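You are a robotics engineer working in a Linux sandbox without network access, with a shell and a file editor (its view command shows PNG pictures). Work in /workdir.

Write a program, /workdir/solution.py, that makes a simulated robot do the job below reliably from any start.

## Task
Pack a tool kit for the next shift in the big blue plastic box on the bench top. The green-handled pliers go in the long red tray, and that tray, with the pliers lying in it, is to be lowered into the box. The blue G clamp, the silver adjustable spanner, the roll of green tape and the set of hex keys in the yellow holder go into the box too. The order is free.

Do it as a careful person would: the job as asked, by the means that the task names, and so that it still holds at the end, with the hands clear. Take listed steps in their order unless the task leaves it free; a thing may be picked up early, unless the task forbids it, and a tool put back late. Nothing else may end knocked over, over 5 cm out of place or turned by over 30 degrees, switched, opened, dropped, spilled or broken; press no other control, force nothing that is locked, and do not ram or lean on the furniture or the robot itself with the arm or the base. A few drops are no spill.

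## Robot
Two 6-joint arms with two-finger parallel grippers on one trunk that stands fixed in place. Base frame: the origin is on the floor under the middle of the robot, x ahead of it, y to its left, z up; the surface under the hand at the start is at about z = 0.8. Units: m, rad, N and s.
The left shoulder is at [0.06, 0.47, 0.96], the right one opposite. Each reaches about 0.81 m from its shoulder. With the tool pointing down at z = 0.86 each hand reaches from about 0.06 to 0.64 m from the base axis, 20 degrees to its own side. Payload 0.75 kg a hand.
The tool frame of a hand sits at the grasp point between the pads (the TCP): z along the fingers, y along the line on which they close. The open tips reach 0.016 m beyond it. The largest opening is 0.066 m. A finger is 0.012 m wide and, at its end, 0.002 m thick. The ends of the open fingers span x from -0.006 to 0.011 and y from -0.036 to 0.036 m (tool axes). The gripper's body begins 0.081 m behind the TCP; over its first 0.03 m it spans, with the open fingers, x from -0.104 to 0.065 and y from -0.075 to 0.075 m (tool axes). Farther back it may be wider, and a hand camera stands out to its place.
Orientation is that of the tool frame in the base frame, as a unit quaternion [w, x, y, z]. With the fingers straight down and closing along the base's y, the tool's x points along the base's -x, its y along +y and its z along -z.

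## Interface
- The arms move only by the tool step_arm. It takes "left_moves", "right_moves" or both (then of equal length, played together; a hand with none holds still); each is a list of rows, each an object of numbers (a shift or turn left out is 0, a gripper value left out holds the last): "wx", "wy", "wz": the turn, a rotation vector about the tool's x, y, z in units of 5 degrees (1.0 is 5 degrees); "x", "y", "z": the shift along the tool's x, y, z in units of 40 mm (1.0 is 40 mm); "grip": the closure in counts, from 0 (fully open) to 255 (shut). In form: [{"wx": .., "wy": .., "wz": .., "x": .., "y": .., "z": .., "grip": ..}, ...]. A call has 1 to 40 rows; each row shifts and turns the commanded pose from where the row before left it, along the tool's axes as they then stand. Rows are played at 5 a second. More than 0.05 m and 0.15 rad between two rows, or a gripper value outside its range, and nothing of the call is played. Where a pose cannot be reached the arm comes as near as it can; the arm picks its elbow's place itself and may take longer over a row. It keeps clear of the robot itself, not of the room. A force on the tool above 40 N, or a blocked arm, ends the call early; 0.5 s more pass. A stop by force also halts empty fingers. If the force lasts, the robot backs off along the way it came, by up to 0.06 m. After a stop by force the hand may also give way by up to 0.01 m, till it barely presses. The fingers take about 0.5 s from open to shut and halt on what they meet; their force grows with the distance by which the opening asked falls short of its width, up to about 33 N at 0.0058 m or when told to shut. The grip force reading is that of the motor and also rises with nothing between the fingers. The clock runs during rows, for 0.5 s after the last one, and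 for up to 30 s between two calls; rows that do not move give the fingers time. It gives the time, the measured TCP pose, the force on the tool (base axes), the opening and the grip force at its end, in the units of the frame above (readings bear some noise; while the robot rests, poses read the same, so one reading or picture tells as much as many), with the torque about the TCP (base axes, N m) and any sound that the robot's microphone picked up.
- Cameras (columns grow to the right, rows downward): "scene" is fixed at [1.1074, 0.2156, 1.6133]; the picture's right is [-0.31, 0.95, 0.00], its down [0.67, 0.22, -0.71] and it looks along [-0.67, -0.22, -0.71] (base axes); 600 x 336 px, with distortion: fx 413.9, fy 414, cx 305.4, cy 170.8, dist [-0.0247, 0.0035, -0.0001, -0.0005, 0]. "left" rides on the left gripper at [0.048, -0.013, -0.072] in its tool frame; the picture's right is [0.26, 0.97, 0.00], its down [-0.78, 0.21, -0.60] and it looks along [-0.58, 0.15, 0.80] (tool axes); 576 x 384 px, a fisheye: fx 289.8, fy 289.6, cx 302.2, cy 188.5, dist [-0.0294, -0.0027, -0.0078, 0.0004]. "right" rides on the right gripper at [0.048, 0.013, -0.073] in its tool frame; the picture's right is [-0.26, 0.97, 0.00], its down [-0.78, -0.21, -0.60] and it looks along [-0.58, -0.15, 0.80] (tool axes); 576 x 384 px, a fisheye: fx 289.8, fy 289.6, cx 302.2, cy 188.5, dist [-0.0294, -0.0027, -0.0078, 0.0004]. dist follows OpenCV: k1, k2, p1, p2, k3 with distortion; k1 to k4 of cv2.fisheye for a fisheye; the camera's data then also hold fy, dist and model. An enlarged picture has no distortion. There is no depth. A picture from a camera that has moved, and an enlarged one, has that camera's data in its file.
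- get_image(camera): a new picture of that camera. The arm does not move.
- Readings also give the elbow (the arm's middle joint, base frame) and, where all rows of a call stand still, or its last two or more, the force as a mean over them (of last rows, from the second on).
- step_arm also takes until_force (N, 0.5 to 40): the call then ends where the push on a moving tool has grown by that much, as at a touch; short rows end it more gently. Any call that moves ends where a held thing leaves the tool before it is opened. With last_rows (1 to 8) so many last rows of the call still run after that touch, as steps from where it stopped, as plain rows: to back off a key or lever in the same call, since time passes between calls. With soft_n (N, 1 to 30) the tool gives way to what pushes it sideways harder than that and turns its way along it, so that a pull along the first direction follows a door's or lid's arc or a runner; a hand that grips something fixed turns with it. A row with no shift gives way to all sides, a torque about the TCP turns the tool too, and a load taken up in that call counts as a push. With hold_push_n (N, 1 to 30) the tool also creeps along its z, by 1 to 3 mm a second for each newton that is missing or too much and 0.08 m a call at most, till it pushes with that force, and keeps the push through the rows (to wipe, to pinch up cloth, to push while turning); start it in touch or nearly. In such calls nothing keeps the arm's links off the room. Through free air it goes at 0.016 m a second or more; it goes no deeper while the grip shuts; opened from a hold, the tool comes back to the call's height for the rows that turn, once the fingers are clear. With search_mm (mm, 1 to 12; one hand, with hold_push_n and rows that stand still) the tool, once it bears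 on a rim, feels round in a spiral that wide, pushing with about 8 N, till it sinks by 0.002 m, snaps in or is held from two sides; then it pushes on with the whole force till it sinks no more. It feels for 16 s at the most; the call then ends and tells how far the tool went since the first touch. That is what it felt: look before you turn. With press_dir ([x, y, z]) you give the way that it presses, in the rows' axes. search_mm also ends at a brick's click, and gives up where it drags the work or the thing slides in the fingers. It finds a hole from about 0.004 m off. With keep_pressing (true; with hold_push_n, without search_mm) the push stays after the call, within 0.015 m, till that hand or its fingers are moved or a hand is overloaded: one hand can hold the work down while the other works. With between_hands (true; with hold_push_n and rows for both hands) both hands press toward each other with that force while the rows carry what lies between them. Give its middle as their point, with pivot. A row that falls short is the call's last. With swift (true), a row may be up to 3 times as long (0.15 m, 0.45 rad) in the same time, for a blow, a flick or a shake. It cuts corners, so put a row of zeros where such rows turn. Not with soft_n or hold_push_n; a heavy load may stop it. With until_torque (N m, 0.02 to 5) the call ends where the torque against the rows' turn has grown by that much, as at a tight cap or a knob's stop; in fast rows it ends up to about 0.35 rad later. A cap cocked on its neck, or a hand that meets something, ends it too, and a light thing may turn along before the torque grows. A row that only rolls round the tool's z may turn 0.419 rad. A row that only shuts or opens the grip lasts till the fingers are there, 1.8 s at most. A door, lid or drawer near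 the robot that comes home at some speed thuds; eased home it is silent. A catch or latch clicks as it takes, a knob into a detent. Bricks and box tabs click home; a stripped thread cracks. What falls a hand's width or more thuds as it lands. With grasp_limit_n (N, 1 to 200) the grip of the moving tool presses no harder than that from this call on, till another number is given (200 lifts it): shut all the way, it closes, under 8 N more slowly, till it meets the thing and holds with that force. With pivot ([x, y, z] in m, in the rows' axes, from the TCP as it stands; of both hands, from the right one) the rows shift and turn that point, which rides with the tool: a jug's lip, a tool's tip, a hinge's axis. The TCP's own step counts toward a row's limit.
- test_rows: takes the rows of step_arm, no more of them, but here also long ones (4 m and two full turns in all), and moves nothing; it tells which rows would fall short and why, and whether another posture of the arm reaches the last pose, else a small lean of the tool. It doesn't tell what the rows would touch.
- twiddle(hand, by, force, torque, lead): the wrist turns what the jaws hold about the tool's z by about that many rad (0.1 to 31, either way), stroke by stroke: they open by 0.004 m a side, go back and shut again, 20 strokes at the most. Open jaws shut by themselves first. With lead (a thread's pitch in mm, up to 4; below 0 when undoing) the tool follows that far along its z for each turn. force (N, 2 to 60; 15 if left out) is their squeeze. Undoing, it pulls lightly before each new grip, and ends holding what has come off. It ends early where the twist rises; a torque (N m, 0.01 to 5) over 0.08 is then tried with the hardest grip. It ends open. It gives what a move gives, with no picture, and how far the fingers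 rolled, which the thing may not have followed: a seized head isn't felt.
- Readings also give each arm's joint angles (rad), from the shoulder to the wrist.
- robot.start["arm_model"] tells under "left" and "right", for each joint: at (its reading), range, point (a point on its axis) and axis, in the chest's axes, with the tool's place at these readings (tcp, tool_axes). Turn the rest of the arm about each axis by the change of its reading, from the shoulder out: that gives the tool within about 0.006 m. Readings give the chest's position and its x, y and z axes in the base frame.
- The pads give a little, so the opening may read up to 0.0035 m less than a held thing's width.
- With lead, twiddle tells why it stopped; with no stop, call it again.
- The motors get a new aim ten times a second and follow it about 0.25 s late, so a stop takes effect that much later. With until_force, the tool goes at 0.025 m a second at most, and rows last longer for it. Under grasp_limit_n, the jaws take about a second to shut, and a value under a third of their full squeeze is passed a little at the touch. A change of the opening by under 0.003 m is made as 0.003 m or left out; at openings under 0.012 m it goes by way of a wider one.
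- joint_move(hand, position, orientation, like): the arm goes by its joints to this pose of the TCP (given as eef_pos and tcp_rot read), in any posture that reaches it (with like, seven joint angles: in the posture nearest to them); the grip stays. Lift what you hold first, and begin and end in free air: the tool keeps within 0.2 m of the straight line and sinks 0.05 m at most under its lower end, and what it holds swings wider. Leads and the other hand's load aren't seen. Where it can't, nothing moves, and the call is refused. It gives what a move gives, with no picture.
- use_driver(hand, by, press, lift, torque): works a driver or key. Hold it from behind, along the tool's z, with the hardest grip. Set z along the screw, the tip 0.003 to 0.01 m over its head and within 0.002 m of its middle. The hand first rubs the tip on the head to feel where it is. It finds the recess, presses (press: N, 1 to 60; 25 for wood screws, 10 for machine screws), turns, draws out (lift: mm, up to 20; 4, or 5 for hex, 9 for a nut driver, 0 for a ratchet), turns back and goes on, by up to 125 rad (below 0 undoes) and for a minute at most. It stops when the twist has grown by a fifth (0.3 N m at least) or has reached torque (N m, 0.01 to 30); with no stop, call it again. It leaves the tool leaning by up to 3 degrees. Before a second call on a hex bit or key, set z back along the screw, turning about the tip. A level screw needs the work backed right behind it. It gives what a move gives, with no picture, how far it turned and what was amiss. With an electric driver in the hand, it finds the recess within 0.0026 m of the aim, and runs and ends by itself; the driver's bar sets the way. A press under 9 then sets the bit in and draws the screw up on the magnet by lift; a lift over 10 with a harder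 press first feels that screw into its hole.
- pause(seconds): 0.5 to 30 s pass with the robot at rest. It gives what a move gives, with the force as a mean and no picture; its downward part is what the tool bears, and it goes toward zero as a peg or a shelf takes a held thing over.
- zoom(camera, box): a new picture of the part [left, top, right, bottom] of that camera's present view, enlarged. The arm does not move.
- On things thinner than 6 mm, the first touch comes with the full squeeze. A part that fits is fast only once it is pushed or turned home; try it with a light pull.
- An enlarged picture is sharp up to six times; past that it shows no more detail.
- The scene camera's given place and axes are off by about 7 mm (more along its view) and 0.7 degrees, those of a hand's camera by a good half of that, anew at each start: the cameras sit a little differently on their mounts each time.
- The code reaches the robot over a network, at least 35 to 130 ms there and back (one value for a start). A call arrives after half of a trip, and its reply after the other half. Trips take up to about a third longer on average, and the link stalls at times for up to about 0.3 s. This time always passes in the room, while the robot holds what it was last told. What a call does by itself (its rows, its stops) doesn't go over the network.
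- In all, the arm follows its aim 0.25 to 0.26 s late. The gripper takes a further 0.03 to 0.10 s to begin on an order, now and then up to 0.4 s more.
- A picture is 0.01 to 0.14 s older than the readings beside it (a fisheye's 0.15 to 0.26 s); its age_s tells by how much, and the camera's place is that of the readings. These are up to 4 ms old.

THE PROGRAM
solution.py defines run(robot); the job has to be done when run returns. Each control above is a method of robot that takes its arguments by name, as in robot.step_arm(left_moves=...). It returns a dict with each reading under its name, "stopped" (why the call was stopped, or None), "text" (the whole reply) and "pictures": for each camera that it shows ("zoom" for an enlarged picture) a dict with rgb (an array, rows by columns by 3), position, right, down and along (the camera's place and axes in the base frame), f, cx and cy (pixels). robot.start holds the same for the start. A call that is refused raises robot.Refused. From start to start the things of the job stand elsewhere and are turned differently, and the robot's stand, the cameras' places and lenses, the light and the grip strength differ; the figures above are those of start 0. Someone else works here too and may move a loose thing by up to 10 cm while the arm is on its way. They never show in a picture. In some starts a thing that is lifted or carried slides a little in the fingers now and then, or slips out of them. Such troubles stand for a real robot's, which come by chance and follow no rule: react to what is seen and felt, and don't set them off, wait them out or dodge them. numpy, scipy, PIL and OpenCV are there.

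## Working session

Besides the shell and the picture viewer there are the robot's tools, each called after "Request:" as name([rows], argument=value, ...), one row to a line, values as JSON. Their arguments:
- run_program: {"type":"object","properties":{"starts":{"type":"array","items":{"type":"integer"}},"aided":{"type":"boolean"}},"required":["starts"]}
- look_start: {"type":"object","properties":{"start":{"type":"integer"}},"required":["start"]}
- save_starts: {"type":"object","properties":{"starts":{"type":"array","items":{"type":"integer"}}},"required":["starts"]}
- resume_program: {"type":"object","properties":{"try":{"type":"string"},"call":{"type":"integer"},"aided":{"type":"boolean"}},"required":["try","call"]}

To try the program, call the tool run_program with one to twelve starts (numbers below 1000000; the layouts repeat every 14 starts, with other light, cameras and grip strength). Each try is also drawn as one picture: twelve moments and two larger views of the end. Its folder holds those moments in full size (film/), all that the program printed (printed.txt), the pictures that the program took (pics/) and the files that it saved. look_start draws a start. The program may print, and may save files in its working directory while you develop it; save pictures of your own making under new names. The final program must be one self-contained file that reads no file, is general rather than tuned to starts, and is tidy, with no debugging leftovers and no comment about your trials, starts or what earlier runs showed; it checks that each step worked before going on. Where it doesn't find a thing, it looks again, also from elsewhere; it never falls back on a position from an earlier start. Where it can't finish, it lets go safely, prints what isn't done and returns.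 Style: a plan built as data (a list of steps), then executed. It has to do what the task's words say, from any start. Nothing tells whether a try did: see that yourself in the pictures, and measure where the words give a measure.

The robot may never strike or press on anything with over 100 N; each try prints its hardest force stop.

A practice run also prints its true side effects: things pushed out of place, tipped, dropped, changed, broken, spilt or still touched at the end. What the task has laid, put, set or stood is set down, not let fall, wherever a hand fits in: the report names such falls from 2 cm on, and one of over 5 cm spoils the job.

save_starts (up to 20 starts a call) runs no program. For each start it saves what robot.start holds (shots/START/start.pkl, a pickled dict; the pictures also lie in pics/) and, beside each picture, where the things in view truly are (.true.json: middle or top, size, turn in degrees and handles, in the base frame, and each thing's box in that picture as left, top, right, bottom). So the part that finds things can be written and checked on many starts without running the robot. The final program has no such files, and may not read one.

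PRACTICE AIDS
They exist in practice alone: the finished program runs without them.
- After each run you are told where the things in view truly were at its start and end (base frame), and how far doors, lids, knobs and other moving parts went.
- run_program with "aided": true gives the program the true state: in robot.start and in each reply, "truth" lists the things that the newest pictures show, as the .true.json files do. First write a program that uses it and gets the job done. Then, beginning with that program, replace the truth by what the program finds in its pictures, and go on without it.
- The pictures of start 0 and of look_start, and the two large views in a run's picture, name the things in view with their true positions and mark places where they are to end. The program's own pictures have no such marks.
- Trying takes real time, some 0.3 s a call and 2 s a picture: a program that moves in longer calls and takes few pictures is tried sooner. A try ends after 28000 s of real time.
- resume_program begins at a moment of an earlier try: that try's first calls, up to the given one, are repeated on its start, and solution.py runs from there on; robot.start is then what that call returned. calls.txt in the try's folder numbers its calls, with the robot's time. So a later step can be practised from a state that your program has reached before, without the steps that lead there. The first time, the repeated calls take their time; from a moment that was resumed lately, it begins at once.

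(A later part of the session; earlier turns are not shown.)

```bash
cd /workdir/dev && ls && cat mk.sh && wc -l p1.py p2.py p3.py && cat p1.py
```

```text
__pycache__
c1.py
c2.py
c3.py
c4.py
c5.py
c6.py
c7.py
c8.py
c9.py
cams.pkl
devlog.py
err.pkl
exp1.py
exp2.py
j1.py
j2.py
j3.py
j4.py
j5.py
kin.py
lg.sh
load.py
m0.png
m1.png
m2.png
main.py
mk.sh
mont.py
p1.bak
p1.py
p2.bak
p2.py
p3.bak
p3.py
plan.py
plan2.py
probe1.py
q1.py
q2.py
q3.py
q4.py
q5.py
q6.py
q7.py
q8.py
q9.py
rect.py
sm.sh
spn.pkl
t.png
t1.png
t1.py
t2.png
t3.png
t4.png
tile.py
tr.sh
v1.py
v2.py
v3.py
v4.py
v5.py
vis.py
zooms.pkl
cd /workdir/dev; cat p1.py p2.py p3.py > main.py; python -c "import devlog"
cat > ../solution.py <<'X'
import sys; sys.path.insert(0,'/workdir/dev')
from devlog import run
X
  572 p1.py
  632 p2.py
  455 p3.py
 1659 total
"""Pack the tool kit into the blue box.

The things are found by matching their outlines in the pictures.  One Kalman
filter holds where they lie together with the errors of the scene camera and of
both arms, so every look with a hand camera also corrects that arm.  Grips and
places in the box are chosen together, for reach and for clearance.  The job is
the list PLAN at the end; each step is checked, and repeated if it did not hold.

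Poses are 4 x 4 matrices in the base frame.  The hand frame is the tool frame
turned upright: it is the identity with the fingers down, closing along y.
"""
import functools
import itertools
from contextlib import suppress
from dataclasses import dataclass, field, replace

import cv2
import numpy as np
from numpy.linalg import inv, norm
from scipy import ndimage
from scipy.spatial.transform import Rotation

MM = 0.001
DEG = np.pi / 180
BENCH = 0.8                                 # height of the bench top
WORK_AREA = ((0.17, 0.92), (-0.70, 0.78))   # x and y range in which things are sought
SIDES = ("left", "right")


# ---------------------------------------------------------------- geometry

def turn(vector):
    return Rotation.from_rotvec(vector).as_matrix()


def frame(rotation=np.eye(3), at=(0, 0, 0)):
    pose = np.eye(4)
    pose[:3, :3], pose[:3, 3] = rotation, at
    return pose


def shift(x=0.0, y=0.0, z=0.0):
    return frame(at=(x, y, z))


def flat(x, y, yaw, z=0.0):
    return frame(turn([0, 0, yaw]), (x, y, z))


def twist(vector):
    return frame(turn(vector[3:]), vector[:3])


def untwist(pose):
    return np.r_[pose[:3, 3], Rotation.from_matrix(pose[:3, :3]).as_rotvec()]


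def apply(pose, points):
    return np.asarray(points) @ pose[:3, :3].T + pose[:3, 3]


def yaw_of(pose):
    """The turn about the vertical that is left when the lean is taken out."""
    return np.arctan2(pose[..., 1, 0] - pose[..., 0, 1], pose[..., 0, 0] + pose[..., 1, 1])


def wrap(angle, period=2 * np.pi):
    return (angle + period / 2) % period - period / 2


def ramp(value, low, high):
    return np.clip((value - low) / (high - low), 0, 1)


def spread(*deviations):
    """The covariance of three shifts (mm) and three turns (degrees)."""
    return np.diag((np.array(deviations) * np.repeat([MM, DEG], 3)) ** 2)


def nudge(pose, by):
    """The pose shifted, and turned about its own origin, along the base's axes."""
    return frame(by[:3, :3] @ pose[:3, :3], pose[:3, 3] + by[:3, 3])


HEADINGS = np.arange(0, 360, 15) * DEG
DIRECTIONS = np.c_[np.cos(HEADINGS), np.sin(HEADINGS)]
QUARTER = len(HEADINGS) // 4


def extents(points):
    """How far the points reach toward each of the HEADINGS."""
    return (points[:, :2] @ DIRECTIONS.T).max(0)


# ---------------------------------------------------------------- shapes (convex parts, in mm)

def block(xs, ys, zs):
    return np.array(list(itertools.product(xs, ys, zs)), float)


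def prism(corners, zs):
    return np.array([(x, y, z) for x, y in corners for z in zs], float)


def rounded(length, width, radius, zs, at=(0, 0), steps=5):
    angles = np.concatenate([np.linspace(0, 90, steps) + 90 * k for k in range(4)]) * DEG
    centres = np.repeat([[1, 1], [-1, 1], [-1, -1], [1, -1]], steps, 0)
    centres = centres * [length / 2 - radius, width / 2 - radius] + at
    return prism(centres + radius * np.c_[np.cos(angles), np.sin(angles)], zs)


def drum(xs, y, z, radius):
    angles = np.arange(0, 360, 22.5) * DEG
    return np.array([(x, y + radius * np.cos(a), z + radius * np.sin(a)) for x in xs for a in angles])


def tube(nodes):
    """Parts along nodes of (x, y, z, level radius, upright radius)."""
    k = np.arange(60) + 0.5
    z, around = 1 - k / 30, k * np.pi * (3 - 5 ** 0.5)
    ball = 1.025 * np.c_[np.sqrt(1 - z * z) * np.cos(around), np.sqrt(1 - z * z) * np.sin(around), z]
    balls = [np.array(node[:3]) + ball * (node[3], node[3], node[4]) for node in nodes]
    return [np.vstack(pair) for pair in zip(balls, balls[1:])]


def bend(x, y, radius, start):
    return [(x + radius * np.cos(a), y + radius * np.sin(a)) for a in (start - np.arange(0, 91, 30)) * DEG]


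def mirrored(parts):
    return [part * [1, -1, 1] for part in parts]


def both_sides(parts):
    return parts + mirrored(parts)


def metres(parts):
    return [part * MM for part in parts]


def walk(loop, step):
    """Evenly spaced points round a closed polygon, and its direction at each."""
    sides = np.roll(loop, -1, 0) - loop
    lengths = norm(sides, axis=1) + 1e-12
    ends = np.r_[0, np.cumsum(lengths)]
    along = np.arange(min(step, ends[-1]) / 2, ends[-1], step)
    k = np.searchsorted(ends, along) - 1
    ways = sides[k] / lengths[k, None]
    return loop[k] + ways * (along - ends[k])[:, None], ways


def hull(points, seen_as=None):
    plane = points[:, :2] if seen_as is None else seen_as
    return points[cv2.convexHull(plane.astype(np.float32), returnPoints=False).ravel()]


def outline(parts, eye, step):
    """Points on the silhouette of the parts as seen from an eye above them, and its direction."""
    def cast(points):
        return (points[:, :2] - eye[:2]) / np.maximum(eye[2] - points[:, 2:], MM)

    loops = [hull(part, cast(part)) for part in parts]
    walks = [walk(loop, step) for loop in loops]
    owner = np.concatenate([np.full(len(w[0]), k) for k, w in enumerate(walks)])
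    points, ways = (np.vstack(column) for column in zip(*walks))
    along = cast(points + ways * 1e-4) - cast(points)
    along /= norm(along, axis=1, keepdims=True) + 1e-15
    outside = cast(points) + along[:, ::-1] * [1, -1] * 0.4 * MM / max(eye[2], 0.03)
    keep = np.ones(len(points), bool)
    for k, loop in enumerate(loops):
        corners = cast(loop)
        sides = np.roll(corners, -1, 0) - corners
        cross = sides[:, 0] * (outside[:, 1:] - corners[:, 1]) - sides[:, 1] * (outside[:, :1] - corners[:, 0])
        keep &= ~((cross >= 0).all(1) & (owner != k))
    return points[keep], ways[keep]


@dataclass(frozen=True)
class Grip:
    """A place to take a thing by: the pinch point and the hand's yaw in the thing's frame."""
    x: float
    y: float
    yaw: float
    width: float            # of the thing between the fingers
    opening: float          # of the fingers on the way down
    tip_height: float       # of the fingertips over what the thing lies on
    cost: float = 0.0
    pitch: float = 40.0     # largest lean about the closing line, degrees
    roll: float = 20.0      # largest lean across it, degrees
    wobble: float = 5.0     # by how much the thing may roll in the fingers, degrees

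    @property
    def snug(self):
        """The opening with which the fingers go the last bit down."""
        return min(self.opening, self.width + 0.008)


@dataclass(eq=False)
class Shape:
    """A thing as it lies in one way; its origin is under its middle."""
    colour: str
    seen: list                                      # the parts that have this colour
    bare: list = field(default_factory=list)        # its other parts
    holes: list = field(default_factory=list)       # loops that bound the colour from within
    grips: list = field(default_factory=list)
    period: float = 2 * np.pi                       # of its symmetry about the vertical
    hollow: tuple = None                            # inner length, width and floor height
    vague: float = 1.0                              # how many times less sure its edges are
    shut: "Shape" = None                            # what a squeeze makes of it, if it lies open

    def __post_init__(self):
        self.corners = np.vstack(self.seen + self.bare)
        self.height = self.corners[:, 2].max()
        self.extents = extents(self.corners)
        self.radius = self.extents.max()
        self.contours = {}
        self.prisms = [(extents(part), part[:, 2].max()) for part in self.seen + self.bare]

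    def inset(self, points):
        """How far points lie within the inner walls of a hollow shape."""
        return (np.array(self.hollow[:2]) / 2 - np.abs(points[..., :2])).min(-1)

    def distance(self, points, from_within=False):
        """How near the points come to the shape, or from within to the walls of a hollow one."""
        if from_within:
            return np.maximum(self.inset(points), points[:, 2] - self.height).min()
        along = points[:, :2] @ DIRECTIONS.T
        return min(np.maximum((along - sides).max(1), points[:, 2] - top).min() for sides, top in self.prisms)

    def hides(self, points, eye):
        """Which points the walls of a hollow shape hide from an eye."""
        share = np.clip((self.height - points[:, 2:]) / np.maximum(eye[2] - points[:, 2:], MM), 0, 1)
        ray = points + (eye - points) * share * np.linspace(0.25, 1, 4)[:, None, None]
        blocked = (np.abs(ray[..., :2]) < self.extents[[0, QUARTER]] + 2 * MM).all(-1).any(0)
        return np.where(self.inset(points) > -2 * MM, self.inset(ray[-1]) < 0, blocked & (share[:, 0] > 0))

    def contour(self, eye, step):
        pieces = [outline(self.seen, eye, step)] + [walk(hole[::-1], step) for hole in self.holes]
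        return (np.vstack(column) for column in zip(*pieces))

    def rough_contour(self, eye, step):
        """The contour for an eye near this one, kept for reuse."""
        height = 2.0 ** (np.round(2 * np.log2(eye[2])) / 2)
        key = (*(np.round(3 * eye[:2] / eye[2]) / 3 * height), height)
        if key not in self.contours:
            self.contours[key] = tuple(self.contour(np.array(key), step))
        return self.contours[key]

    def turned_over(self):
        return replace(self, seen=mirrored(self.seen), bare=mirrored(self.bare),
                       holes=[hole[::-1] for hole in mirrored(self.holes)],
                       grips=[replace(grip, y=-grip.y, yaw=-grip.yaw) for grip in self.grips])


BOX = Shape(
    "blue", metres([rounded(311, 411, 20, (115, 120)), rounded(298.5, 398.5, 14, (3, 115))]),
    period=np.pi, hollow=(0.290, 0.390, 0.005))

TRAY = Shape(
    "red", metres([rounded(229.5, 64.7, 10, (3, 24.3))]),
    period=np.pi, hollow=(0.225, 0.060, 0.003))


def pliers(angle, **details):
    """The pliers, opened by so many degrees."""
    handle = tube([(x, y, 8.5, r, 1.25 * r) for x, y, r in (
        (-80, 20.5, 6.5), (-60, 21, 6.5), (-40, 21, 6.5), (-15, 18.5, 6.8), (9, 14.8, 8.2))])
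    steel = [prism([(16, 0), (16, 18), (36, 11.5), (36, 0)], (3, 14)),
             prism([(36, 0), (36, -11.5), (68, -12), (87, -5), (87, 0)], (2, 15))]
    swing = shift(x=45) @ flat(0, 0, -angle / 2 * DEG) @ shift(x=-45)
    seen, bare = (metres(both_sides([apply(swing, part) for part in parts])) for parts in (handle, steel))
    return Shape("green", seen, bare, **details)


PLIERS = pliers(0, grips=[
    Grip(0.010, 0, 0, 0.047, 0.066, 0.003, pitch=25, roll=0),
    Grip(0.010, 0, 0, 0.047, 0.056, 0.003, 2.0, pitch=25, roll=0),
    Grip(0.030, 0, 0, 0.032, 0.040, 0.004, 12.0, pitch=25, roll=0)])

OPEN_PLIERS = [pliers(angle, shut=PLIERS, grips=[Grip(0.026 + angle / 5000, 0, 0, 0.033, 0.066, 0.003, roll=8)])
               for angle in range(6, 43, 4)]

CLAMP = Shape(
    "violet",
    metres(tube([(x, y, 12, 10.5, 10) for x, y in
                 [(-36, -12)] + bend(-11, 14, 25, 180) + bend(62, 14, 25, 90) + [(87, -12)]])
           + [drum((-47, -25), -20.5, 12.5, 12), drum((74, 82), -20.5, 12.5, 11.5)]),
    bare=metres([drum((-97, 18), -20.5, 12.5, 5.5), drum((18, 27), -20.5, 12.5, 11),
                 block((-92, -86), (-50, 10), (10, 16))]),
    grips=[Grip(0.014, 0.039, 0, 0.021, 0.046, 0.001, roll=24, wobble=15),
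           Grip(-0.036, 0.006, 90 * DEG, 0.021, 0.050, 0.001, 4.0)])

SPANNER = Shape(
    "steel",
    metres([np.vstack([rounded(19.3, 19.3, 9.6, (7, 10), at=(-95.4, 1)), block((8,), (-7.6, 9.6), (7, 10))]),
            prism([(7, -7.6), (7, 9.6), (38, 14), (44, -13)], (8, 10)),
            prism([(35, 6), (39.5, 21), (45.5, 25.5), (70.5, 28), (74, 0), (64, -24), (50.5, -18), (43, -13)], (11, 14)),
            prism([(70, 28), (83.5, 24.5), (95.5, 15), (103, 0), (72, 9)], (13, 14)),
            prism([(71.5, -3), (97, -13), (85.5, -24), (75.5, -27.5), (63.5, -24)], (13, 14))]),
    bare=metres([block((45, 70), (-15, 22), (0, 11))]),
    holes=metres([rounded(11, 11, 5.5, (10,), at=(-95, 1)),
                  prism([(64, -8.7), (69.6, 10.2), (55, 14.6), (49.2, -4.2)], (14,))]),
    grips=[Grip(0.018, 0.001, 0, 0.024, 0.055, 0.001, roll=0, wobble=1),
           Grip(0.018, 0.001, 0, 0.024, 0.044, 0.001, 5.0, roll=16, wobble=1)], vague=3)

TAPE = Shape(
    "green", metres([rounded(62, 62, 31, (1, 19), steps=9)]),
    holes=metres([rounded(41, 41, 20.5, (19,), steps=9)]), period=0.0,
    grips=[Grip(0.024 * np.cos(a), 0.024 * np.sin(a), a + 90 * DEG, 0.0135, 0.038, 0.002, pitch=45, roll=10)
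           for a in np.arange(0, 360, 30) * DEG])

HEX_KEYS = Shape(
    "yellow",
    metres(both_sides([block((-51.5, 51.5), (13, 18), (2, 27.5))]) + [block((-42, 38), (-13, 13), (2, 21.5))]),
    period=np.pi, grips=[Grip(0, 0, 0, 0.036, 0.066, 0.002, roll=30)])

HEX_KEYS_ON_SIDE = Shape(
    "yellow", metres([block((-52, 52), (-14, 14), (1, 36))]),
    period=np.pi, grips=[Grip(0, 0, 0, 0.028, 0.060, 0.002, roll=20)])

SHAPES = {
    "box": [BOX],
    "tray": [TRAY],
    "pliers": [PLIERS, *OPEN_PLIERS],
    "clamp": [CLAMP, CLAMP.turned_over()],
    "spanner": [SPANNER, SPANNER.turned_over()],
    "tape": [TAPE],
    "hex keys": [HEX_KEYS, HEX_KEYS_ON_SIDE],
}

TIP = 0.016                 # the fingertips' depth under the TCP
FULL_OPENING = 0.066


def finger_wedges(opening):
    """The straight lower parts of both fingers, in the hand frame."""
    wedge = np.vstack([block((-8.0, 1.85), (0.07, 1.87), (-16,)),
                       block((-21.2,), (4.5, 30.7), (50,)), block((25.2,), (6.4, 18), (50,))])
    return both_sides([wedge * MM + [0, opening / 2, 0]])


def finger_blocks(opening):
    """Two blocks for each finger that cover all of it, in the hand frame."""
    lower = np.vstack([block((-8, 2), (0, 2), (-16,)), block((-21, 23), (3, 26), (40,))])
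    knuckle = block((-31, 31), (3, 27), (38, 68))
    return both_sides([part * MM + [0, opening / 2, 0] for part in (lower, knuckle)])


HAND_BLOCKS = metres([
    block((-20, 25), (-75, 75), (66, 86)),          # rail
    block((-33, 38), (-75, 75), (86, 112)),         # its plate
    block((-66, -33), (-28, 28), (56, 90)),         # hand camera
    block((38, 116), (-25, 25), (95, 155)),         # bracket
    block((-32, 38), (-40, 40), (112, 215))])       # wrist


# ---------------------------------------------------------------- pictures

def sample(image, pixels, outside=np.nan):
    grid = pixels.astype(np.float32).reshape(-1, pixels.shape[-2], 2)
    values = cv2.remap(image, grid[..., 0], grid[..., 1], cv2.INTER_LINEAR,
                       borderMode=cv2.BORDER_CONSTANT, borderValue=outside)
    return values.reshape(pixels.shape[:-1] + image.shape[2:])


class View:
    """One picture, white-balanced, with its lens and a mask of what it cannot show."""

    def __init__(self, picture, white=None):
        self.picture = picture
        self.f = picture["f"]
        axes = np.c_[picture["right"], picture["down"], picture["along"]]
        self.stated = frame(Rotation.from_matrix(axes).as_matrix(), picture["position"])
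        rgb = cv2.GaussianBlur(picture["rgb"].astype(np.float32), (0, 0), 0.7)
        high, low = rgb.max(2), rgb.min(2)
        grey = (high - low < 0.25 * high) & (high > 60) & (high < 240)
        if white is None:
            white = np.median(rgb[grey], 0) if grey.sum() > 2000 else np.full(3, 140.0)
        self.white = white
        self.rgb = rgb * (white.mean() / white).astype(np.float32)
        self.blind = np.zeros(high.shape, np.float32)
        if picture.get("model") == "fisheye":
            rows, columns = np.indices(high.shape)
            self.blind[np.hypot(columns - picture["cx"], rows - picture["cy"]) > 1.0 * self.f] = 1
        self.maps = {}

    def pixels(self, points):
        """Where points, given in the camera's frame, show in the picture."""
        x, y, z = np.moveaxis(points, -1, 0)
        model, k = self.picture.get("model"), self.picture.get("dist")
        if model == "fisheye":
            across = np.hypot(x, y) + 1e-12
            angle = np.minimum(np.arctan2(across, z), 1.45)
            gain = angle * np.polyval([k[3], k[2], k[1], k[0], 1], angle ** 2) / across
            u, v = x * gain, y * gain
        else:
            u, v = x / np.maximum(z, MM), y / np.maximum(z, MM)
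            if k is not None:
                r2 = np.minimum(u * u + v * v, 2)
                gain = np.polyval([k[4], k[1], k[0], 1], r2)
                u, v = (u * gain + 2 * k[2] * u * v + k[3] * (r2 + 2 * u * u),
                        v * gain + 2 * k[3] * u * v + k[2] * (r2 + 2 * v * v))
        return np.stack([self.picture["cx"] + self.f * u,
                         self.picture["cy"] + self.picture.get("fy", self.f) * v], -1)

    def cover(self, parts, pose, margin=4):
        """Mark as blind what these parts hide; pose is theirs in the camera's frame."""
        mask = np.zeros(self.blind.shape, np.uint8)
        for part in parts:
            points, _ = outline([part], inv(pose)[:3, 3], 2 * MM)
            if len(points) > 2:
                cv2.fillPoly(mask, [self.pixels(apply(pose, points)).round().astype(np.int32)], 1)
        self.blind = np.maximum(self.blind, cv2.dilate(mask, np.ones((2 * margin + 1,) * 2, np.uint8)))

    def colour(self, name):
        """How much each pixel has of the named colour; an edge of it is a step of about 1."""
        if name not in self.maps:
            r, g, b = cv2.split(self.rgb)
            high = self.rgb.max(2)
            scale = high + 15
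            rules = {
                "green": lambda: ramp((g - np.maximum(r, b)) / scale, 0.06, 0.26),
                "red": lambda: ramp((r - np.maximum(g, b)) / scale, 0.15, 0.45) * (1 - ramp(g / (r + 1), 0.55, 0.7)),
                "yellow": lambda: ramp((np.minimum(r, 1.25 * g) - b) / scale, 0.15, 0.45) * ramp(g / (r + 1), 0.5, 0.65),
                "blue": lambda: ramp((b - r) / scale, 0.10, 0.36),
                "violet": lambda: ramp((b - r) / scale, 0.10, 0.36) * 2 * ramp((b - g) / (abs(b - r) + 1), 0.52, 0.76),
                "black": lambda: 1 - ramp(high / self.white.mean(), 0.25, 0.6),
                "steel": lambda: 2 * np.log(self.rgb.min(2) + 15),
            }
            self.maps[name] = rules[name]().astype(np.float32)
        return self.maps[name]

    def edges(self, colour, pose, points, ways, reach):
        """Seek the colour's edge across a contour, up to reach pixels away.

        Gives for each point the edge's distance outward, whether one was found, whether the
        point is in view, and by how many pixels it moves outward for a shift in its own frame.
        """
        at = self.pixels(apply(pose, points))
        moves = np.stack([self.pixels(apply(pose, points + axis * 1e-5)) - at for axis in np.eye(3)], 1) / 1e-5
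        along = np.einsum("ni,nij->nj", ways, moves)
        out = along[:, ::-1] * [-1, 1] / (norm(along, axis=1, keepdims=True) + 1e-12)
        span = 2 if reach < 8 else 3
        steps = np.arange(-reach - span, reach + span + 1)
        line = at[:, None] + out[:, None] * steps[:, None]
        values = sample(self.colour(colour), line)
        values[~(sample(self.blind, line) < 0.5)] = np.nan
        count = 2 * reach + 1
        fall = sum(values[:, span - k:][:, :count] - values[:, span + k:][:, :count]
                   for k in range(1, span + 1)) / span
        in_view = np.isfinite(fall[:, reach])
        fall, steps = np.nan_to_num(fall), steps[span:-span]
        if colour == "steel":
            fall = np.maximum(fall, -0.6 * fall)
        best = np.argmax(np.minimum(fall, 1.2) * (1 - 0.5 * (steps / (reach + 1)) ** 2), 1)
        found = in_view & (fall[np.arange(len(at)), best] > 0.3)
        fine = steps[best, None] + np.arange(-3, 3.1, 0.5)
        rgb = sample(self.rgb, at[:, None] + out[:, None] * fine[..., None], 0)
        contrast = rgb[:, 1:2] - rgb[:, -2:-1]
        if colour == "steel":
            contrast = rgb[:, 4:5] - rgb[:, -5:-4]
        elif colour != "black":
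            contrast -= contrast.mean(2, keepdims=True)
        slope = ((rgb[:, :-2] - rgb[:, 2:]) * contrast).sum(2)
        slope = np.maximum(slope - 0.6 * slope.max(1, keepdims=True), 0) + 1e-9
        distance = (slope * fine[:, 1:-1]).sum(1) / slope.sum(1)
        return distance, found, in_view, np.einsum("nij,nj->ni", moves, out)


@dataclass
class Match:
    """A shape fitted into a picture."""
    pose: np.ndarray            # in the camera's frame
    noise: np.ndarray           # covariance of what the edges alone say, as a twist of that pose
    offset: np.ndarray          # the twist that they still ask for
    support: float              # share of the contour in view that lies on an edge
    in_view: float              # share of the contour that is in view

    @property
    def score(self):
        return self.support * min(self.in_view / 0.6, 1) ** 0.5


def fit(view, colour, contour, pose, covariance, reach, hidden=None, pivot=np.eye(4)):
    """Move a contour onto the picture's edges; covariance says how far it may shift and turn about pivot."""
    start, stiffness = pose, inv(covariance)
    for reach in [r for r in (40, 30, 22, 16, 11, 8, 6) if r <= reach] + [5, 4, 3, 3]:
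        eye = inv(pose)[:3, 3]
        points, ways = contour(eye, max(1.5 * MM, 3 * norm(eye) / view.f))
        distance, found, in_view, gain = view.edges(colour, pose, points, ways, reach)
        if hidden is not None:
            in_view &= ~hidden(apply(pose, points))
        found &= in_view
        gain = gain @ pivot[:3, :3]
        jacobian = np.c_[gain, np.cross(apply(inv(pivot), points), gain)]
        weight = found / (1 + (3 * distance / reach) ** 2) / 1.5 ** 2
        information, pull = jacobian.T @ (jacobian * weight[:, None]), jacobian.T @ (weight * distance)
        step = np.linalg.solve(information + stiffness, pull + stiffness @ untwist(inv(pose @ pivot) @ start @ pivot))
        pose = pose @ pivot @ twist(step) @ inv(pivot)
    slack = max(1.5, 1.2 * MM * view.f / norm(eye))
    support = (found & (np.abs(distance) < slack)).sum() / max(in_view.sum(), 1)
    noise = inv(information + np.eye(6))
    return Match(pose, noise, noise @ (pull - information @ step), support, in_view.mean())


def candidates(view, camera, shape, level, area, hidden):
    """Likely poses of a shape lying at this level, from a top view of the area."""
    cell = np.clip(shape.radius / 45, 1.5 * MM, 5 * MM)
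    height = level + shape.height / 2
    border = shape.radius + 0.1
    xs, ys = (np.arange(low - border, high + border, cell) for low, high in area)
    ground = np.stack([*np.meshgrid(xs, ys), np.full((len(ys), len(xs)), height)], -1)
    in_camera = apply(inv(camera), ground)
    pixels = view.pixels(in_camera)
    usable = sample(view.blind, pixels) < 0.5
    if hidden is not None:
        usable &= ~hidden(in_camera.reshape(-1, 3)).reshape(usable.shape)
    top = np.where(usable, sample(view.colour(shape.colour), pixels), np.float32(np.nan))
    gx, gy = (np.nan_to_num(cv2.Sobel(top, cv2.CV_32F, *order)) / 8 for order in ((1, 0), (0, 1)))
    size = np.hypot(gx, gy) + 1e-6
    gx, gy, strength = gx / size, gy / size, ramp(size, 0.02, 0.12)
    if shape.colour == "steel":
        high = view.rgb.max(2)
        grey = ((high - view.rgb.min(2) < 0.2 * high) & (high > 0.5 * view.white.mean())).astype(np.float32)
        strength *= cv2.dilate(sample(grey, pixels, 0), np.ones((3, 3)))
        gx, gy, cue = gx * gx - gy * gy, 2 * gx * gy, strength * ramp(size, 0.05, 0.4)
    else:
        cue = np.nan_to_num(top)
    edge_field = cv2.GaussianBlur(np.dstack([gx, gy]) * strength[..., None], (0, 0), 1.3)
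    cue = cv2.GaussianBlur(cue, (0, 0), shape.radius / cell / 4)
    cue -= 0.7 * cv2.blur(cue, (2 * int(1.3 * shape.radius / cell) + 1,) * 2)
    inner = (np.abs(xs - xs.mean()) < np.ptp(area[0]) / 2 + 0.04) & \
            (np.abs(ys - ys.mean()) < np.ptp(area[1]) / 2 + 0.04)[:, None]
    cue = cue * inner
    peaks = np.argwhere((cue == ndimage.maximum_filter(cue, int(shape.radius / cell))) & (cue > 0.03))
    peaks = peaks[np.argsort(-cue[tuple(peaks.T)])][:10]
    yaws = np.arange(0, shape.period, max(5 * DEG, 0.011 / shape.radius)) if shape.period else [0.0]
    half = int((shape.radius + shape.height) / cell) + 2
    window = half + int(0.85 * shape.radius / cell)
    edge_field = np.pad(edge_field, ((window, window), (window, window), (0, 0)))
    results = []
    for row, column in peaks:
        patch = edge_field[row:row + 2 * window + 1, column:column + 2 * window + 1]
        eye = camera[:3, 3] - ground[row, column]
        scored = []
        for yaw in yaws:
            lying = flat(0, 0, yaw, -shape.height / 2)
            points, ways = shape.rough_contour(apply(inv(lying), eye), 1.5 * cell)
            near, far = (apply(lying, p) for p in (points, points + ways * 1e-4))
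            near, far = (eye[:2] + (p[:, :2] - eye[:2]) * eye[2] / (eye[2] - p[:, 2:]) for p in (near, far))
            inward = np.arctan2(*(far - near).T[::-1]) + np.pi / 2
            inward *= 2 if shape.colour == "steel" else 1
            template = np.zeros((2 * half + 1, 2 * half + 1, 2), np.float32)
            u, v = np.clip((near / cell).round().astype(int) + half, 0, 2 * half).T
            template[v, u] = np.c_[np.cos(inward), np.sin(inward)] / len(u)
            _, score, _, (u, v) = cv2.minMaxLoc(cv2.matchTemplate(patch, template, cv2.TM_CCORR))
            x, y = ground[row, column, :2] + (np.array([u, v]) + half - window) * cell
            scored.append((score, flat(x, y, yaw, level)))
        results += sorted(scored, key=lambda item: -item[0])[:2]
    return [pose for score, pose in sorted(results, key=lambda item: -item[0])[:6] if score > 0.06]


def calibrate_mount(view, mount, opening):
    """The hand camera's true pose in the hand frame, from where it sees the fingers."""
    def contour(eye, _):
        points, ways = outline(finger_wedges(opening), eye, MM)
        straight = points[:, 2] < np.where(points[:, 0] < -0.004, 0.022, 0.042)
        return points[straight], ways[straight]

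    match = fit(view, "black", contour, inv(mount), spread(3.5, 3.5, 3.5, 0.25, 0.25, 0.25), 40, pivot=mount)
    return inv(match.pose)
```

```bash
cd /workdir/dev && sed -n 1,420p p2.py
```

```text
# ---------------------------------------------------------------- the map

LEVEL = spread(60, 60, 0.6, 0.3, 0.3, 40)       # a thing that lies flat, but anywhere
ASKEW = spread(60, 60, 12, 10, 10, 40)          # one that may lie on another
JUST_LAID = spread(6, 6, 1.5, 1.5, 1.5, 4)
PLAY = spread(3, 3, 3, 2, 2, 2)                 # by which an arm's error may jump
CERTAIN, SURE, LIKELY = 0.88, 0.7, 0.5          # scores of a match


@dataclass(eq=False)
class Shot:
    """A view, with the sensor that took it and where that was said to be."""
    view: View
    sensor: str
    anchor: np.ndarray      # the scene camera's stated pose, or the hand's reading
    mount: np.ndarray       # the camera in the anchor's frame


class Map:
    """Kalman filter over the poses of the things and the errors of the scene camera and the arms."""

    def __init__(self):
        names = ["scene", *SIDES, *SHAPES]
        self.slots = {name: np.arange(6 * k, 6 * k + 6) for k, name in enumerate(names)}
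        self.poses = {name: np.eye(4) for name in names}
        self.shapes = {}                        # of the things whose place is known
        self.covariance = np.zeros((6 * len(names),) * 2)
        self.loosen("scene", spread(9, 9, 9, 0.7, 0.7, 0.7))
        for side in SIDES:
            self.loosen(side, spread(4, 4, 4, 2.5, 2.5, 2.5))

    def loosen(self, name, covariance):
        self.covariance[np.ix_(self.slots[name], self.slots[name])] += covariance

    def put(self, name, shape, pose, covariance):
        self.covariance[self.slots[name]] = self.covariance[:, self.slots[name]] = 0
        self.shapes[name], self.poses[name] = shape, pose
        self.loosen(name, covariance)

    def forget(self, name):
        self.shapes.pop(name, None)

    def camera(self, shot):
        return nudge(shot.anchor, self.poses[shot.sensor]) @ shot.mount

    def within(self, pose, holder):
        """Whether a pose lies inside the walls of the box or the tray."""
        if holder not in self.shapes:
            return False
        shape, at = self.shapes[holder], (inv(self.poses[holder]) @ pose)[:3, 3]
        return shape.inset(at) > 0 and at[2] < shape.height

    def fits(self, shape, pose, holder, proud=0.007):
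        """Whether a shape at this pose is in the box or the tray, standing no more than so proud of its rim."""
        corners, walls = apply(inv(self.poses[holder]) @ pose, shape.corners), self.shapes[holder]
        return walls.inset(corners).min() > -0.005 and corners[:, 2].max() < walls.height + proud

    def seated(self, name, holder):
        return {name, holder} <= self.shapes.keys() and self.fits(self.shapes[name], self.poses[name], holder)

    def contents(self, holder):
        """The things that lie in a thing."""
        if holder not in self.shapes or not self.shapes[holder].hollow:
            return []
        return [name for name in self.shapes if name not in (holder, "box") and self.within(self.poses[name], holder)]

    def level(self, name, pose):
        """The height of what the named thing would lie on there."""
        for holder in ("tray", "box"):
            if name not in (holder, "box") and self.within(pose, holder):
                return self.poses[holder][2, 3] + self.shapes[holder].hollow[2]
        return BENCH

    def hidden(self, shot, name):
        """A test for points, in the camera's frame, that walls hide from it."""
        walls = [(self.shapes[holder], inv(self.poses[holder]) @ self.camera(shot))
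                 for holder in ("box", "tray") if holder in self.shapes and name not in (holder, "box")]
        if not walls:
            return None
        return lambda points: np.any([shape.hides(apply(pose, points), pose[:3, 3]) for shape, pose in walls], 0)

    def sensitivity(self, shot, name):
        """How the thing's pose in the picture changes with each state of the filter."""
        pose = self.poses[name]
        lever = pose[:3, 3] - shot.anchor[:3, 3]
        back = np.kron(np.eye(2), pose[:3, :3].T)
        carry = np.eye(6)
        carry[:3, 3:] = np.cross(np.eye(3), lever).T
        jacobian = np.zeros((6, len(self.covariance)))
        jacobian[:, self.slots[name]], jacobian[:, self.slots[shot.sensor]] = back, -back @ carry
        return jacobian

    def absorb(self, shot, name, match, gate=30):
        """Take in a match, unless it contradicts the map."""
        eye = inv(match.pose)[:3, 3]
        vague = self.shapes[name].vague
        noise = 2 * match.noise + spread(0.6, 0.6, 0.6, 0.6, 0.6, 0.4) * vague ** 2
        noise[:3, :3] += np.outer(eye, eye) * min(0.007 * vague, 0.006 / norm(eye)) ** 2
        before, change = dict(self.poses), np.zeros(len(self.covariance))
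        for _ in range(3):
            jacobian = self.sensitivity(shot, name)
            miss = untwist(inv(self.poses[name]) @ self.camera(shot) @ match.pose) + match.offset + jacobian @ change
            weight = inv(jacobian @ self.covariance @ jacobian.T + noise)
            gain = self.covariance @ jacobian.T @ weight
            change = gain @ miss
            self.poses = {key: nudge(pose, twist(change[self.slots[key]])) for key, pose in before.items()}
        if miss @ weight @ miss > gate:
            self.poses = before
            return False
        self.covariance -= gain @ jacobian @ self.covariance
        self.covariance = (self.covariance + self.covariance.T) / 2
        return True

    def adopt(self, shot, name, shape, match):
        """Take in a match as a fresh sighting, wherever the thing was thought to be."""
        pose = self.camera(shot) @ match.pose
        yaw, before, contents = yaw_of(pose), self.poses[name], self.contents(name)
        if shape.period:
            yaw = yaw_of(before) + wrap(yaw - yaw_of(before), shape.period)
        lying = flat(*pose[:2, 3], yaw, self.level(name, pose))
        for covariance, gate in ((LEVEL, 30), (ASKEW, np.inf)):
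            self.put(name, shape, lying, covariance)
            if self.absorb(shot, name, match, gate):
                break
        for other in contents:
            self.put(other, self.shapes[other], self.poses[name] @ inv(before) @ self.poses[other], JUST_LAID)

    def track(self, shot, name):
        """Match a thing near where it is thought to be; gives the match and whether it was taken in."""
        shape, pose = self.shapes[name], inv(self.camera(shot)) @ self.poses[name]
        jacobian = self.sensitivity(shot, name)
        covariance = jacobian @ self.covariance @ jacobian.T + spread(2, 2, 2, 1, 1, 1)
        doubt = np.sqrt(np.diag(covariance))
        reach = 2.5 * (doubt[:3].max() + doubt[3:].max() * shape.radius) * shot.view.f / norm(pose[:3, 3])
        hidden = self.hidden(shot, name)
        match = fit(shot.view, shape.colour, shape.contour, pose, covariance, reach, hidden)
        for x, y in ((0, 0), (0.008, 0), (-0.008, 0), (0, 0.006), (0, -0.006)):
            if shape.vague > 1 and match.in_view > 0.15 and match.support < 0.8:
                other = fit(shot.view, shape.colour, shape.contour, pose @ shift(x, y), covariance, 11, hidden)
                match = max(match, other, key=lambda item: item.support)
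        taken = match.support > SURE and match.in_view > 0.12 and self.absorb(shot, name, match)
        if not taken and match.support > CERTAIN and match.in_view > 0.3 and shot.sensor in SIDES:
            self.loosen(shot.sensor, PLAY)
            taken = self.absorb(shot, name, match)
        return match, taken

    def seek(self, shot, name, area):
        """The shapes and matches by which a thing may show in an area, the best first."""
        camera, hidden, found = self.camera(shot), self.hidden(shot, name), []
        for shape in SHAPES[name]:
            for pose in candidates(shot.view, camera, shape, BENCH, area, hidden):
                pose[2, 3] = self.level(name, pose)
                match = fit(shot.view, shape.colour, shape.contour, inv(camera) @ pose,
                            spread(20, 20, 8, 2, 2, 9), 11, hidden)
                found.append((shape, match))
                if match.score > CERTAIN:
                    return found[-1:]
        return sorted(found, key=lambda item: -item[1].score)


def around(pose, reach):
    return tuple((centre - reach, centre + reach) for centre in pose[:2, 3])


# ---------------------------------------------------------------- the arms

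UPRIGHT = np.diag([-1.0, 1, -1, 1])         # between the tool frame and the hand frame
UPPER_ARM, FOREARM, WRIST = 0.306, 0.300, 0.200
EASY_REACH, REACH = 0.560, 0.588            # from the shoulder to the wrist
GIVE = np.array([3.8, 6.8, 3.8, 10, 10, 30]) * 1e-3     # of the joints, rad per N m
IDLE = np.array([0, 0.8, -0.25, 0, 0, 0])               # their torques in free air, friction aside
ROW_KEYS, ROW_UNITS = ("x", "y", "z", "wx", "wy", "wz"), np.repeat([0.04, 5 * DEG], 3)
CRUISE = BENCH + 0.178                      # height of the TCP on its way
TOUCH = 3.0                                 # upward force on the hand that tells of a touch, N


class Trouble(Exception):
    """A step did not go as planned."""


class Link:
    """The robot, with its latest readings."""

    def __init__(self, robot):
        self.robot, self.readings = robot, robot.start

    def call(self, control, **arguments):
        try:
            reply = getattr(self.robot, control)(**arguments)
        except self.robot.Refused as refusal:
            raise Trouble(f"{control} was refused: {refusal}") from refusal
        if "left_eef_pos" in reply:
            self.readings = reply
        return reply


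class Arm:
    """One arm, moved by the true poses of its hand."""

    def __init__(self, side, link, chart):
        self.side, self.link, self.chart = side, link, chart
        self.load = None                    # the Load that it carries
        start = link.readings
        chest = frame(np.transpose(start["chest axes"]), start["chest position"])
        self.shoulder = apply(chest, start["arm_model"][side]["point"][1])
        self.sign = 1 if side == "left" else -1
        self.home = flat(self.shoulder[0] + 0.22, self.shoulder[1] - 0.07 * self.sign, 0, BENCH + 0.27)
        self.mount = inv(self.reading) @ View(start["pictures"][side]).stated
        self.mount[:3, 3] = (-0.048, -0.0128 * self.sign, 0.0725)

    @property
    def reading(self):
        w, *xyz = self.read("tcp_rot")
        return frame(Rotation.from_quat([*xyz, w]).as_matrix(), self.read("eef_pos")) @ UPRIGHT

    @property
    def pose(self):
        return nudge(self.reading, self.chart.poses[self.side])

    def read(self, name):
        return self.link.readings[f"{self.side}_{name}"]

    def parts(self):
        """The hand and the forearm as convex parts in the base frame."""
        ends = np.array([self.read("elbow"), apply(self.pose, (0, 0, WRIST))])
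        hand = [apply(self.pose, part) for part in HAND_BLOCKS + finger_blocks(self.read("width"))]
        return hand + tube([(*end, 0.045, 0.045) for end in ends])

    def as_read(self, poses):
        """The readings at which the hand truly has these poses."""
        error, poses = self.chart.poses[self.side], np.array(poses)
        poses[..., :3, :3] = error[:3, :3].T @ poses[..., :3, :3]
        poses[..., :3, 3] -= error[:3, 3]
        return poses

    def span(self, readings):
        """From the shoulder to the wrist."""
        return readings[..., :3, 3] + WRIST * readings[..., :3, 2] - self.shoulder

    def joints(self, readings):
        """Heading, rise of the upper arm, bend of the elbow, and the wrist's roll, pitch and turn."""
        span = self.span(readings)
        length = norm(span, axis=-1)
        bend = np.arccos(np.clip((length ** 2 - UPPER_ARM ** 2 - FOREARM ** 2) / (2 * UPPER_ARM * FOREARM), -1, 1))
        rise = np.arcsin(span[..., 2] / length) + np.arctan2(np.sin(bend), UPPER_ARM / FOREARM + np.cos(bend))
        heading = np.arctan2(span[..., 1], span[..., 0])
        x, y, z = np.moveaxis(readings[..., :3, :3], (-2, -1), (0, 1))
        x, y = np.cos(heading) * x + np.sin(heading) * y, np.cos(heading) * y - np.sin(heading) * x
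        x, z = np.cos(rise - bend) * x + np.sin(rise - bend) * z, np.cos(rise - bend) * z - np.sin(rise - bend) * x
        wrist = np.arctan2(-y[2], z[2]), np.arcsin(np.clip(x[2], -1, 1)), np.arctan2(-x[1], x[0])
        return np.stack([heading, rise, bend, *wrist], -1)

    def reading_at(self, joints):
        heading, rise, bend = joints[:3]
        upper_arm = frame(turn([0, 0, heading]) @ turn([0, -rise, 0]), self.shoulder) @ shift(x=UPPER_ARM)
        forearm = frame(turn([0, bend, 0])) @ shift(x=FOREARM)
        return upper_arm @ forearm @ frame(Rotation.from_euler("XYZ", joints[3:]).as_matrix()) @ shift(z=-WRIST)

    def torques(self, reading, force, moment):
        """What the joints bear for a force and a moment at the wrist."""
        joints = self.joints(reading)
        moved = np.array([self.reading_at(joints + step) for step in 1e-5 * np.eye(6)])
        turns = Rotation.from_matrix(moved[:, :3, :3] @ reading[:3, :3].T).as_rotvec()
        return -((self.span(moved) - self.span(reading)) @ force + turns @ moment) / 1e-5

    @property
    def effort(self):
        force = self.link.readings.get(f"{self.side}_mean force", self.read("contact_force"))
        return self.torques(self.reading, force, self.read("wrist_torque"))

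    def friction(self, reading):
        """The torque that each joint needs to move; the shoulder's grows with the arm's overhang."""
        return np.array([0.25, 0.8 + 4.5 * norm(self.span(reading)[:2]), 1.85, 0.1, 0.35, 0.03])

    def burden(self, way):
        """The downward force on the hand, once it has moved up (way 1) or down (way -1)."""
        return (self.effort - IDLE - way * self.friction(self.reading))[1] / norm(self.span(self.reading)[:2])

    def touching(self):
        """Whether the hand, having moved down, bears on something."""
        return self.burden(-1) < -TOUCH * max(1, 0.4 / norm(self.span(self.reading)[:2]))

    def strain(self, poses):
        """How hard these poses are on the arm's reach and its wrist; infinite if out of range."""
        readings = self.as_read(poses)
        length = norm(self.span(readings), axis=-1)
        *_, roll, pitch, yaw = np.moveaxis(self.joints(readings), -1, 0)
        bent = np.arccos(-np.sin(pitch))
        turned = np.abs(yaw) + 0.5 * np.abs(roll)
        cost = 5 * ramp(length, 0.515, REACH) ** 4 + ramp(turned, 60 * DEG, 140 * DEG) ** 2 + ramp(bent, 1.8, 2.1)
        possible = (0.17 < length) & (length < REACH) & (turned < 140 * DEG) & (0.4 < bent) & (bent < 2.1)
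        return np.where(possible, cost, np.inf)

    def drawn_in(self, pose, reach, span=None):
        """The pose, moved level toward the shoulder as far as this reach asks."""
        span = self.span(self.as_read(pose)) if span is None else span
        excess = max(0, 1 - np.sqrt(max(reach ** 2 - span[2] ** 2, 0)) / norm(span[:2]))
        return shift(*(-excess * span[:2])) @ pose

    def line(self, start, goal, pace):
        """Readings from start to goal: straight, and turning the way that the wrist allows."""
        ends = []
        for reading in (start, goal):
            heading = np.arctan2(*self.span(reading)[1::-1])
            yaw = heading + wrap(yaw_of(reading) - heading)
            ends.append(np.r_[untwist(frame(turn([0, 0, -yaw]) @ reading[:3, :3], reading[:3, 3])), yaw])
        change = ends[1] - ends[0]
        count = int(max(norm(change[:3]) / pace, norm(change[3:]) / (4 * pace))) + 1
        between = [ends[0] + change * share for share in np.arange(1, count + 1) / count]
        between = [frame(turn([0, 0, p[6]]) @ turn(p[3:6]), p[:3]) for p in between]
        reach = np.clip(max(norm(self.span(start)), norm(self.span(goal))), EASY_REACH, REACH + 0.003)
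        return [self.drawn_in(reading, reach, self.span(reading)) for reading in between]

    def play(self, rows):
        """Play rows; gives why they were stopped, if they were."""
        for first in range(0, len(rows), 40):
            before = self.reading
            reply = self.link.call("step_arm", **{self.side + "_moves": rows[first:first + 40]})
            moved = untwist(inv(before) @ self.reading)
            self.chart.loosen(self.side, spread(3, 3, 3, 1.3, 1.3, 1.3) * (norm(moved[:3]) / 0.3 + norm(moved[3:]) / 1.5))
            if reply["stopped"]:
                return reply["stopped"]
        return None

    def aims(self, path):
        """The commands that lead the soft joints along a path of readings, beginning with the present one."""
        weight = np.array([0, 0, -self.load.weight if self.load else 0])
        idle = [IDLE + self.torques(reading, weight, np.cross(weight, WRIST * reading[:3, 2])) for reading in path]
        joints = self.joints(np.array(path))
        shares = [(self.effort - idle[0]) / self.friction(path[0])]
        limits = np.clip(shares[0], -1.5, -0.95), np.clip(shares[0], 0.95, 1.5)
        for change in np.diff(joints, axis=0):
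            shares.append(np.clip(shares[-1] + 600 * change, *limits))
        return joints + GIVE * (np.array(idle) + np.array(shares) * [self.friction(reading) for reading in path])

    def move(self, goal, pace):
        """Go to a pose in a straight line, slowly where the arm is stretched; gives why it was stopped, if it was."""
        aims, rows = self.aims([self.reading] + self.line(self.reading, self.as_read(goal), pace)), []
        for before, after in zip(aims, aims[1:]):
            step = untwist(UPRIGHT @ inv(self.reading_at(before)) @ self.reading_at(after) @ UPRIGHT)
            swing = np.abs(after - before)[1:3].max() / np.interp(after[2], (0.75, 1.0), (0.025, 0.12))
            parts = int(max(norm(step[:3]) / 0.045, norm(step[3:]) / 0.14, swing)) + 1
            rows += [dict(zip(ROW_KEYS, (step / parts / ROW_UNITS).tolist()))] * parts
        stopped = self.play(rows + [{}] * 2)
        self.check_grip()
        return stopped

    def check_grip(self):
        if self.load and self.read("width") < 0.4 * self.load.width:
            raise Trouble(f"the {self.unload(LEVEL)} slipped out of the fingers")

    def unload(self, covariance):
        """Put the load on the map as lying under the hand; gives its name."""
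        load, chart, self.load = self.load, self.chart, None
        lying = self.pose @ inv(load.holds()[1].pose)
        lying[2, 3] = BENCH
        lying = flat(*lying[:2, 3], yaw_of(lying), chart.level(load.hold.name, lying))
        chart.put(load.hold.name, load.hold.shape, lying, covariance)
        for name, (shape, pose) in load.contents.items():
            chart.put(name, shape, lying @ pose, covariance)
        return load.hold.name

    def go(self, goal, pace=0.03):
        """Go to a pose in free air; with the arm stretched, its own friction may stop it on the way."""
        for slower in range(1, 7):
            stopped = self.move(goal, pace / slower)
            if not stopped:
                return
            if norm(self.span(self.reading)) < EASY_REACH - 0.01:
                break
        raise Trouble(f"the {self.side} arm was stopped: {stopped}")

    def lower(self, goal):
        """Go down to a pose in short steps, until the hand bears on something; gives how much is left."""
        overhang = norm(self.span(self.as_read(goal))[:2])
        for reading in self.line(self.reading, self.as_read(goal), 0.04 * max(overhang, 0.2)):
            self.go(nudge(reading, self.chart.poses[self.side]), 0.01)
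            if self.touching():
                break
        return self.pose[2, 3] - goal[2, 3]

    def settle(self, goal, tolerance, tries=4):
        """Correct the hand's pose until it is at the goal."""
        for _ in range(tries):
            miss = untwist(inv(self.pose) @ goal)
            if norm(miss[:3]) < tolerance and norm(miss[3:]) < tolerance / 0.12:
                return
            self.go(goal)

    def feel_floor(self, pose):
        """Go down until the fingertips touch, which they should at this pose, and take that as the hand's height."""
        depth = -0.003
        while not self.touching() and depth < 0.008:
            depth = max(depth, pose[2, 3] - self.pose[2, 3]) + 0.003
            self.go(shift(z=-depth) @ pose, 0.01)
        self.chart.poses[self.side] = shift(z=pose[2, 3] - self.pose[2, 3]) @ self.chart.poses[self.side]

    def fingers(self, opening):
        self.play([{"grip": float(np.clip(255 * (1 - opening / FULL_OPENING), 0, 255))}, {}])


# ---------------------------------------------------------------- choosing grips and places

def wire(part, step=0.01):
    """Points along the edges of a block."""
    pairs = [(a, a | bit) for a in range(8) for bit in (1, 2, 4) if not a & bit]
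    return np.vstack([np.linspace(part[a], part[b], int(norm(part[a] - part[b]) / step) + 2) for a, b in pairs])


BODY = np.vstack([wire(part) for part in HAND_BLOCKS])
PINCH = np.array([-0.003, 0, -0.012])       # where the fingers press, in the hand frame
GAPS = {"box": 0.012, "tray": 0.004}        # by how much the fingers open to let go in there
ROOM = 0.09                                 # from the box, for an upright hand to work beside it


def hand_points(opening):
    return np.vstack([BODY] + [wire(part, 0.006) for part in finger_blocks(opening)])
```

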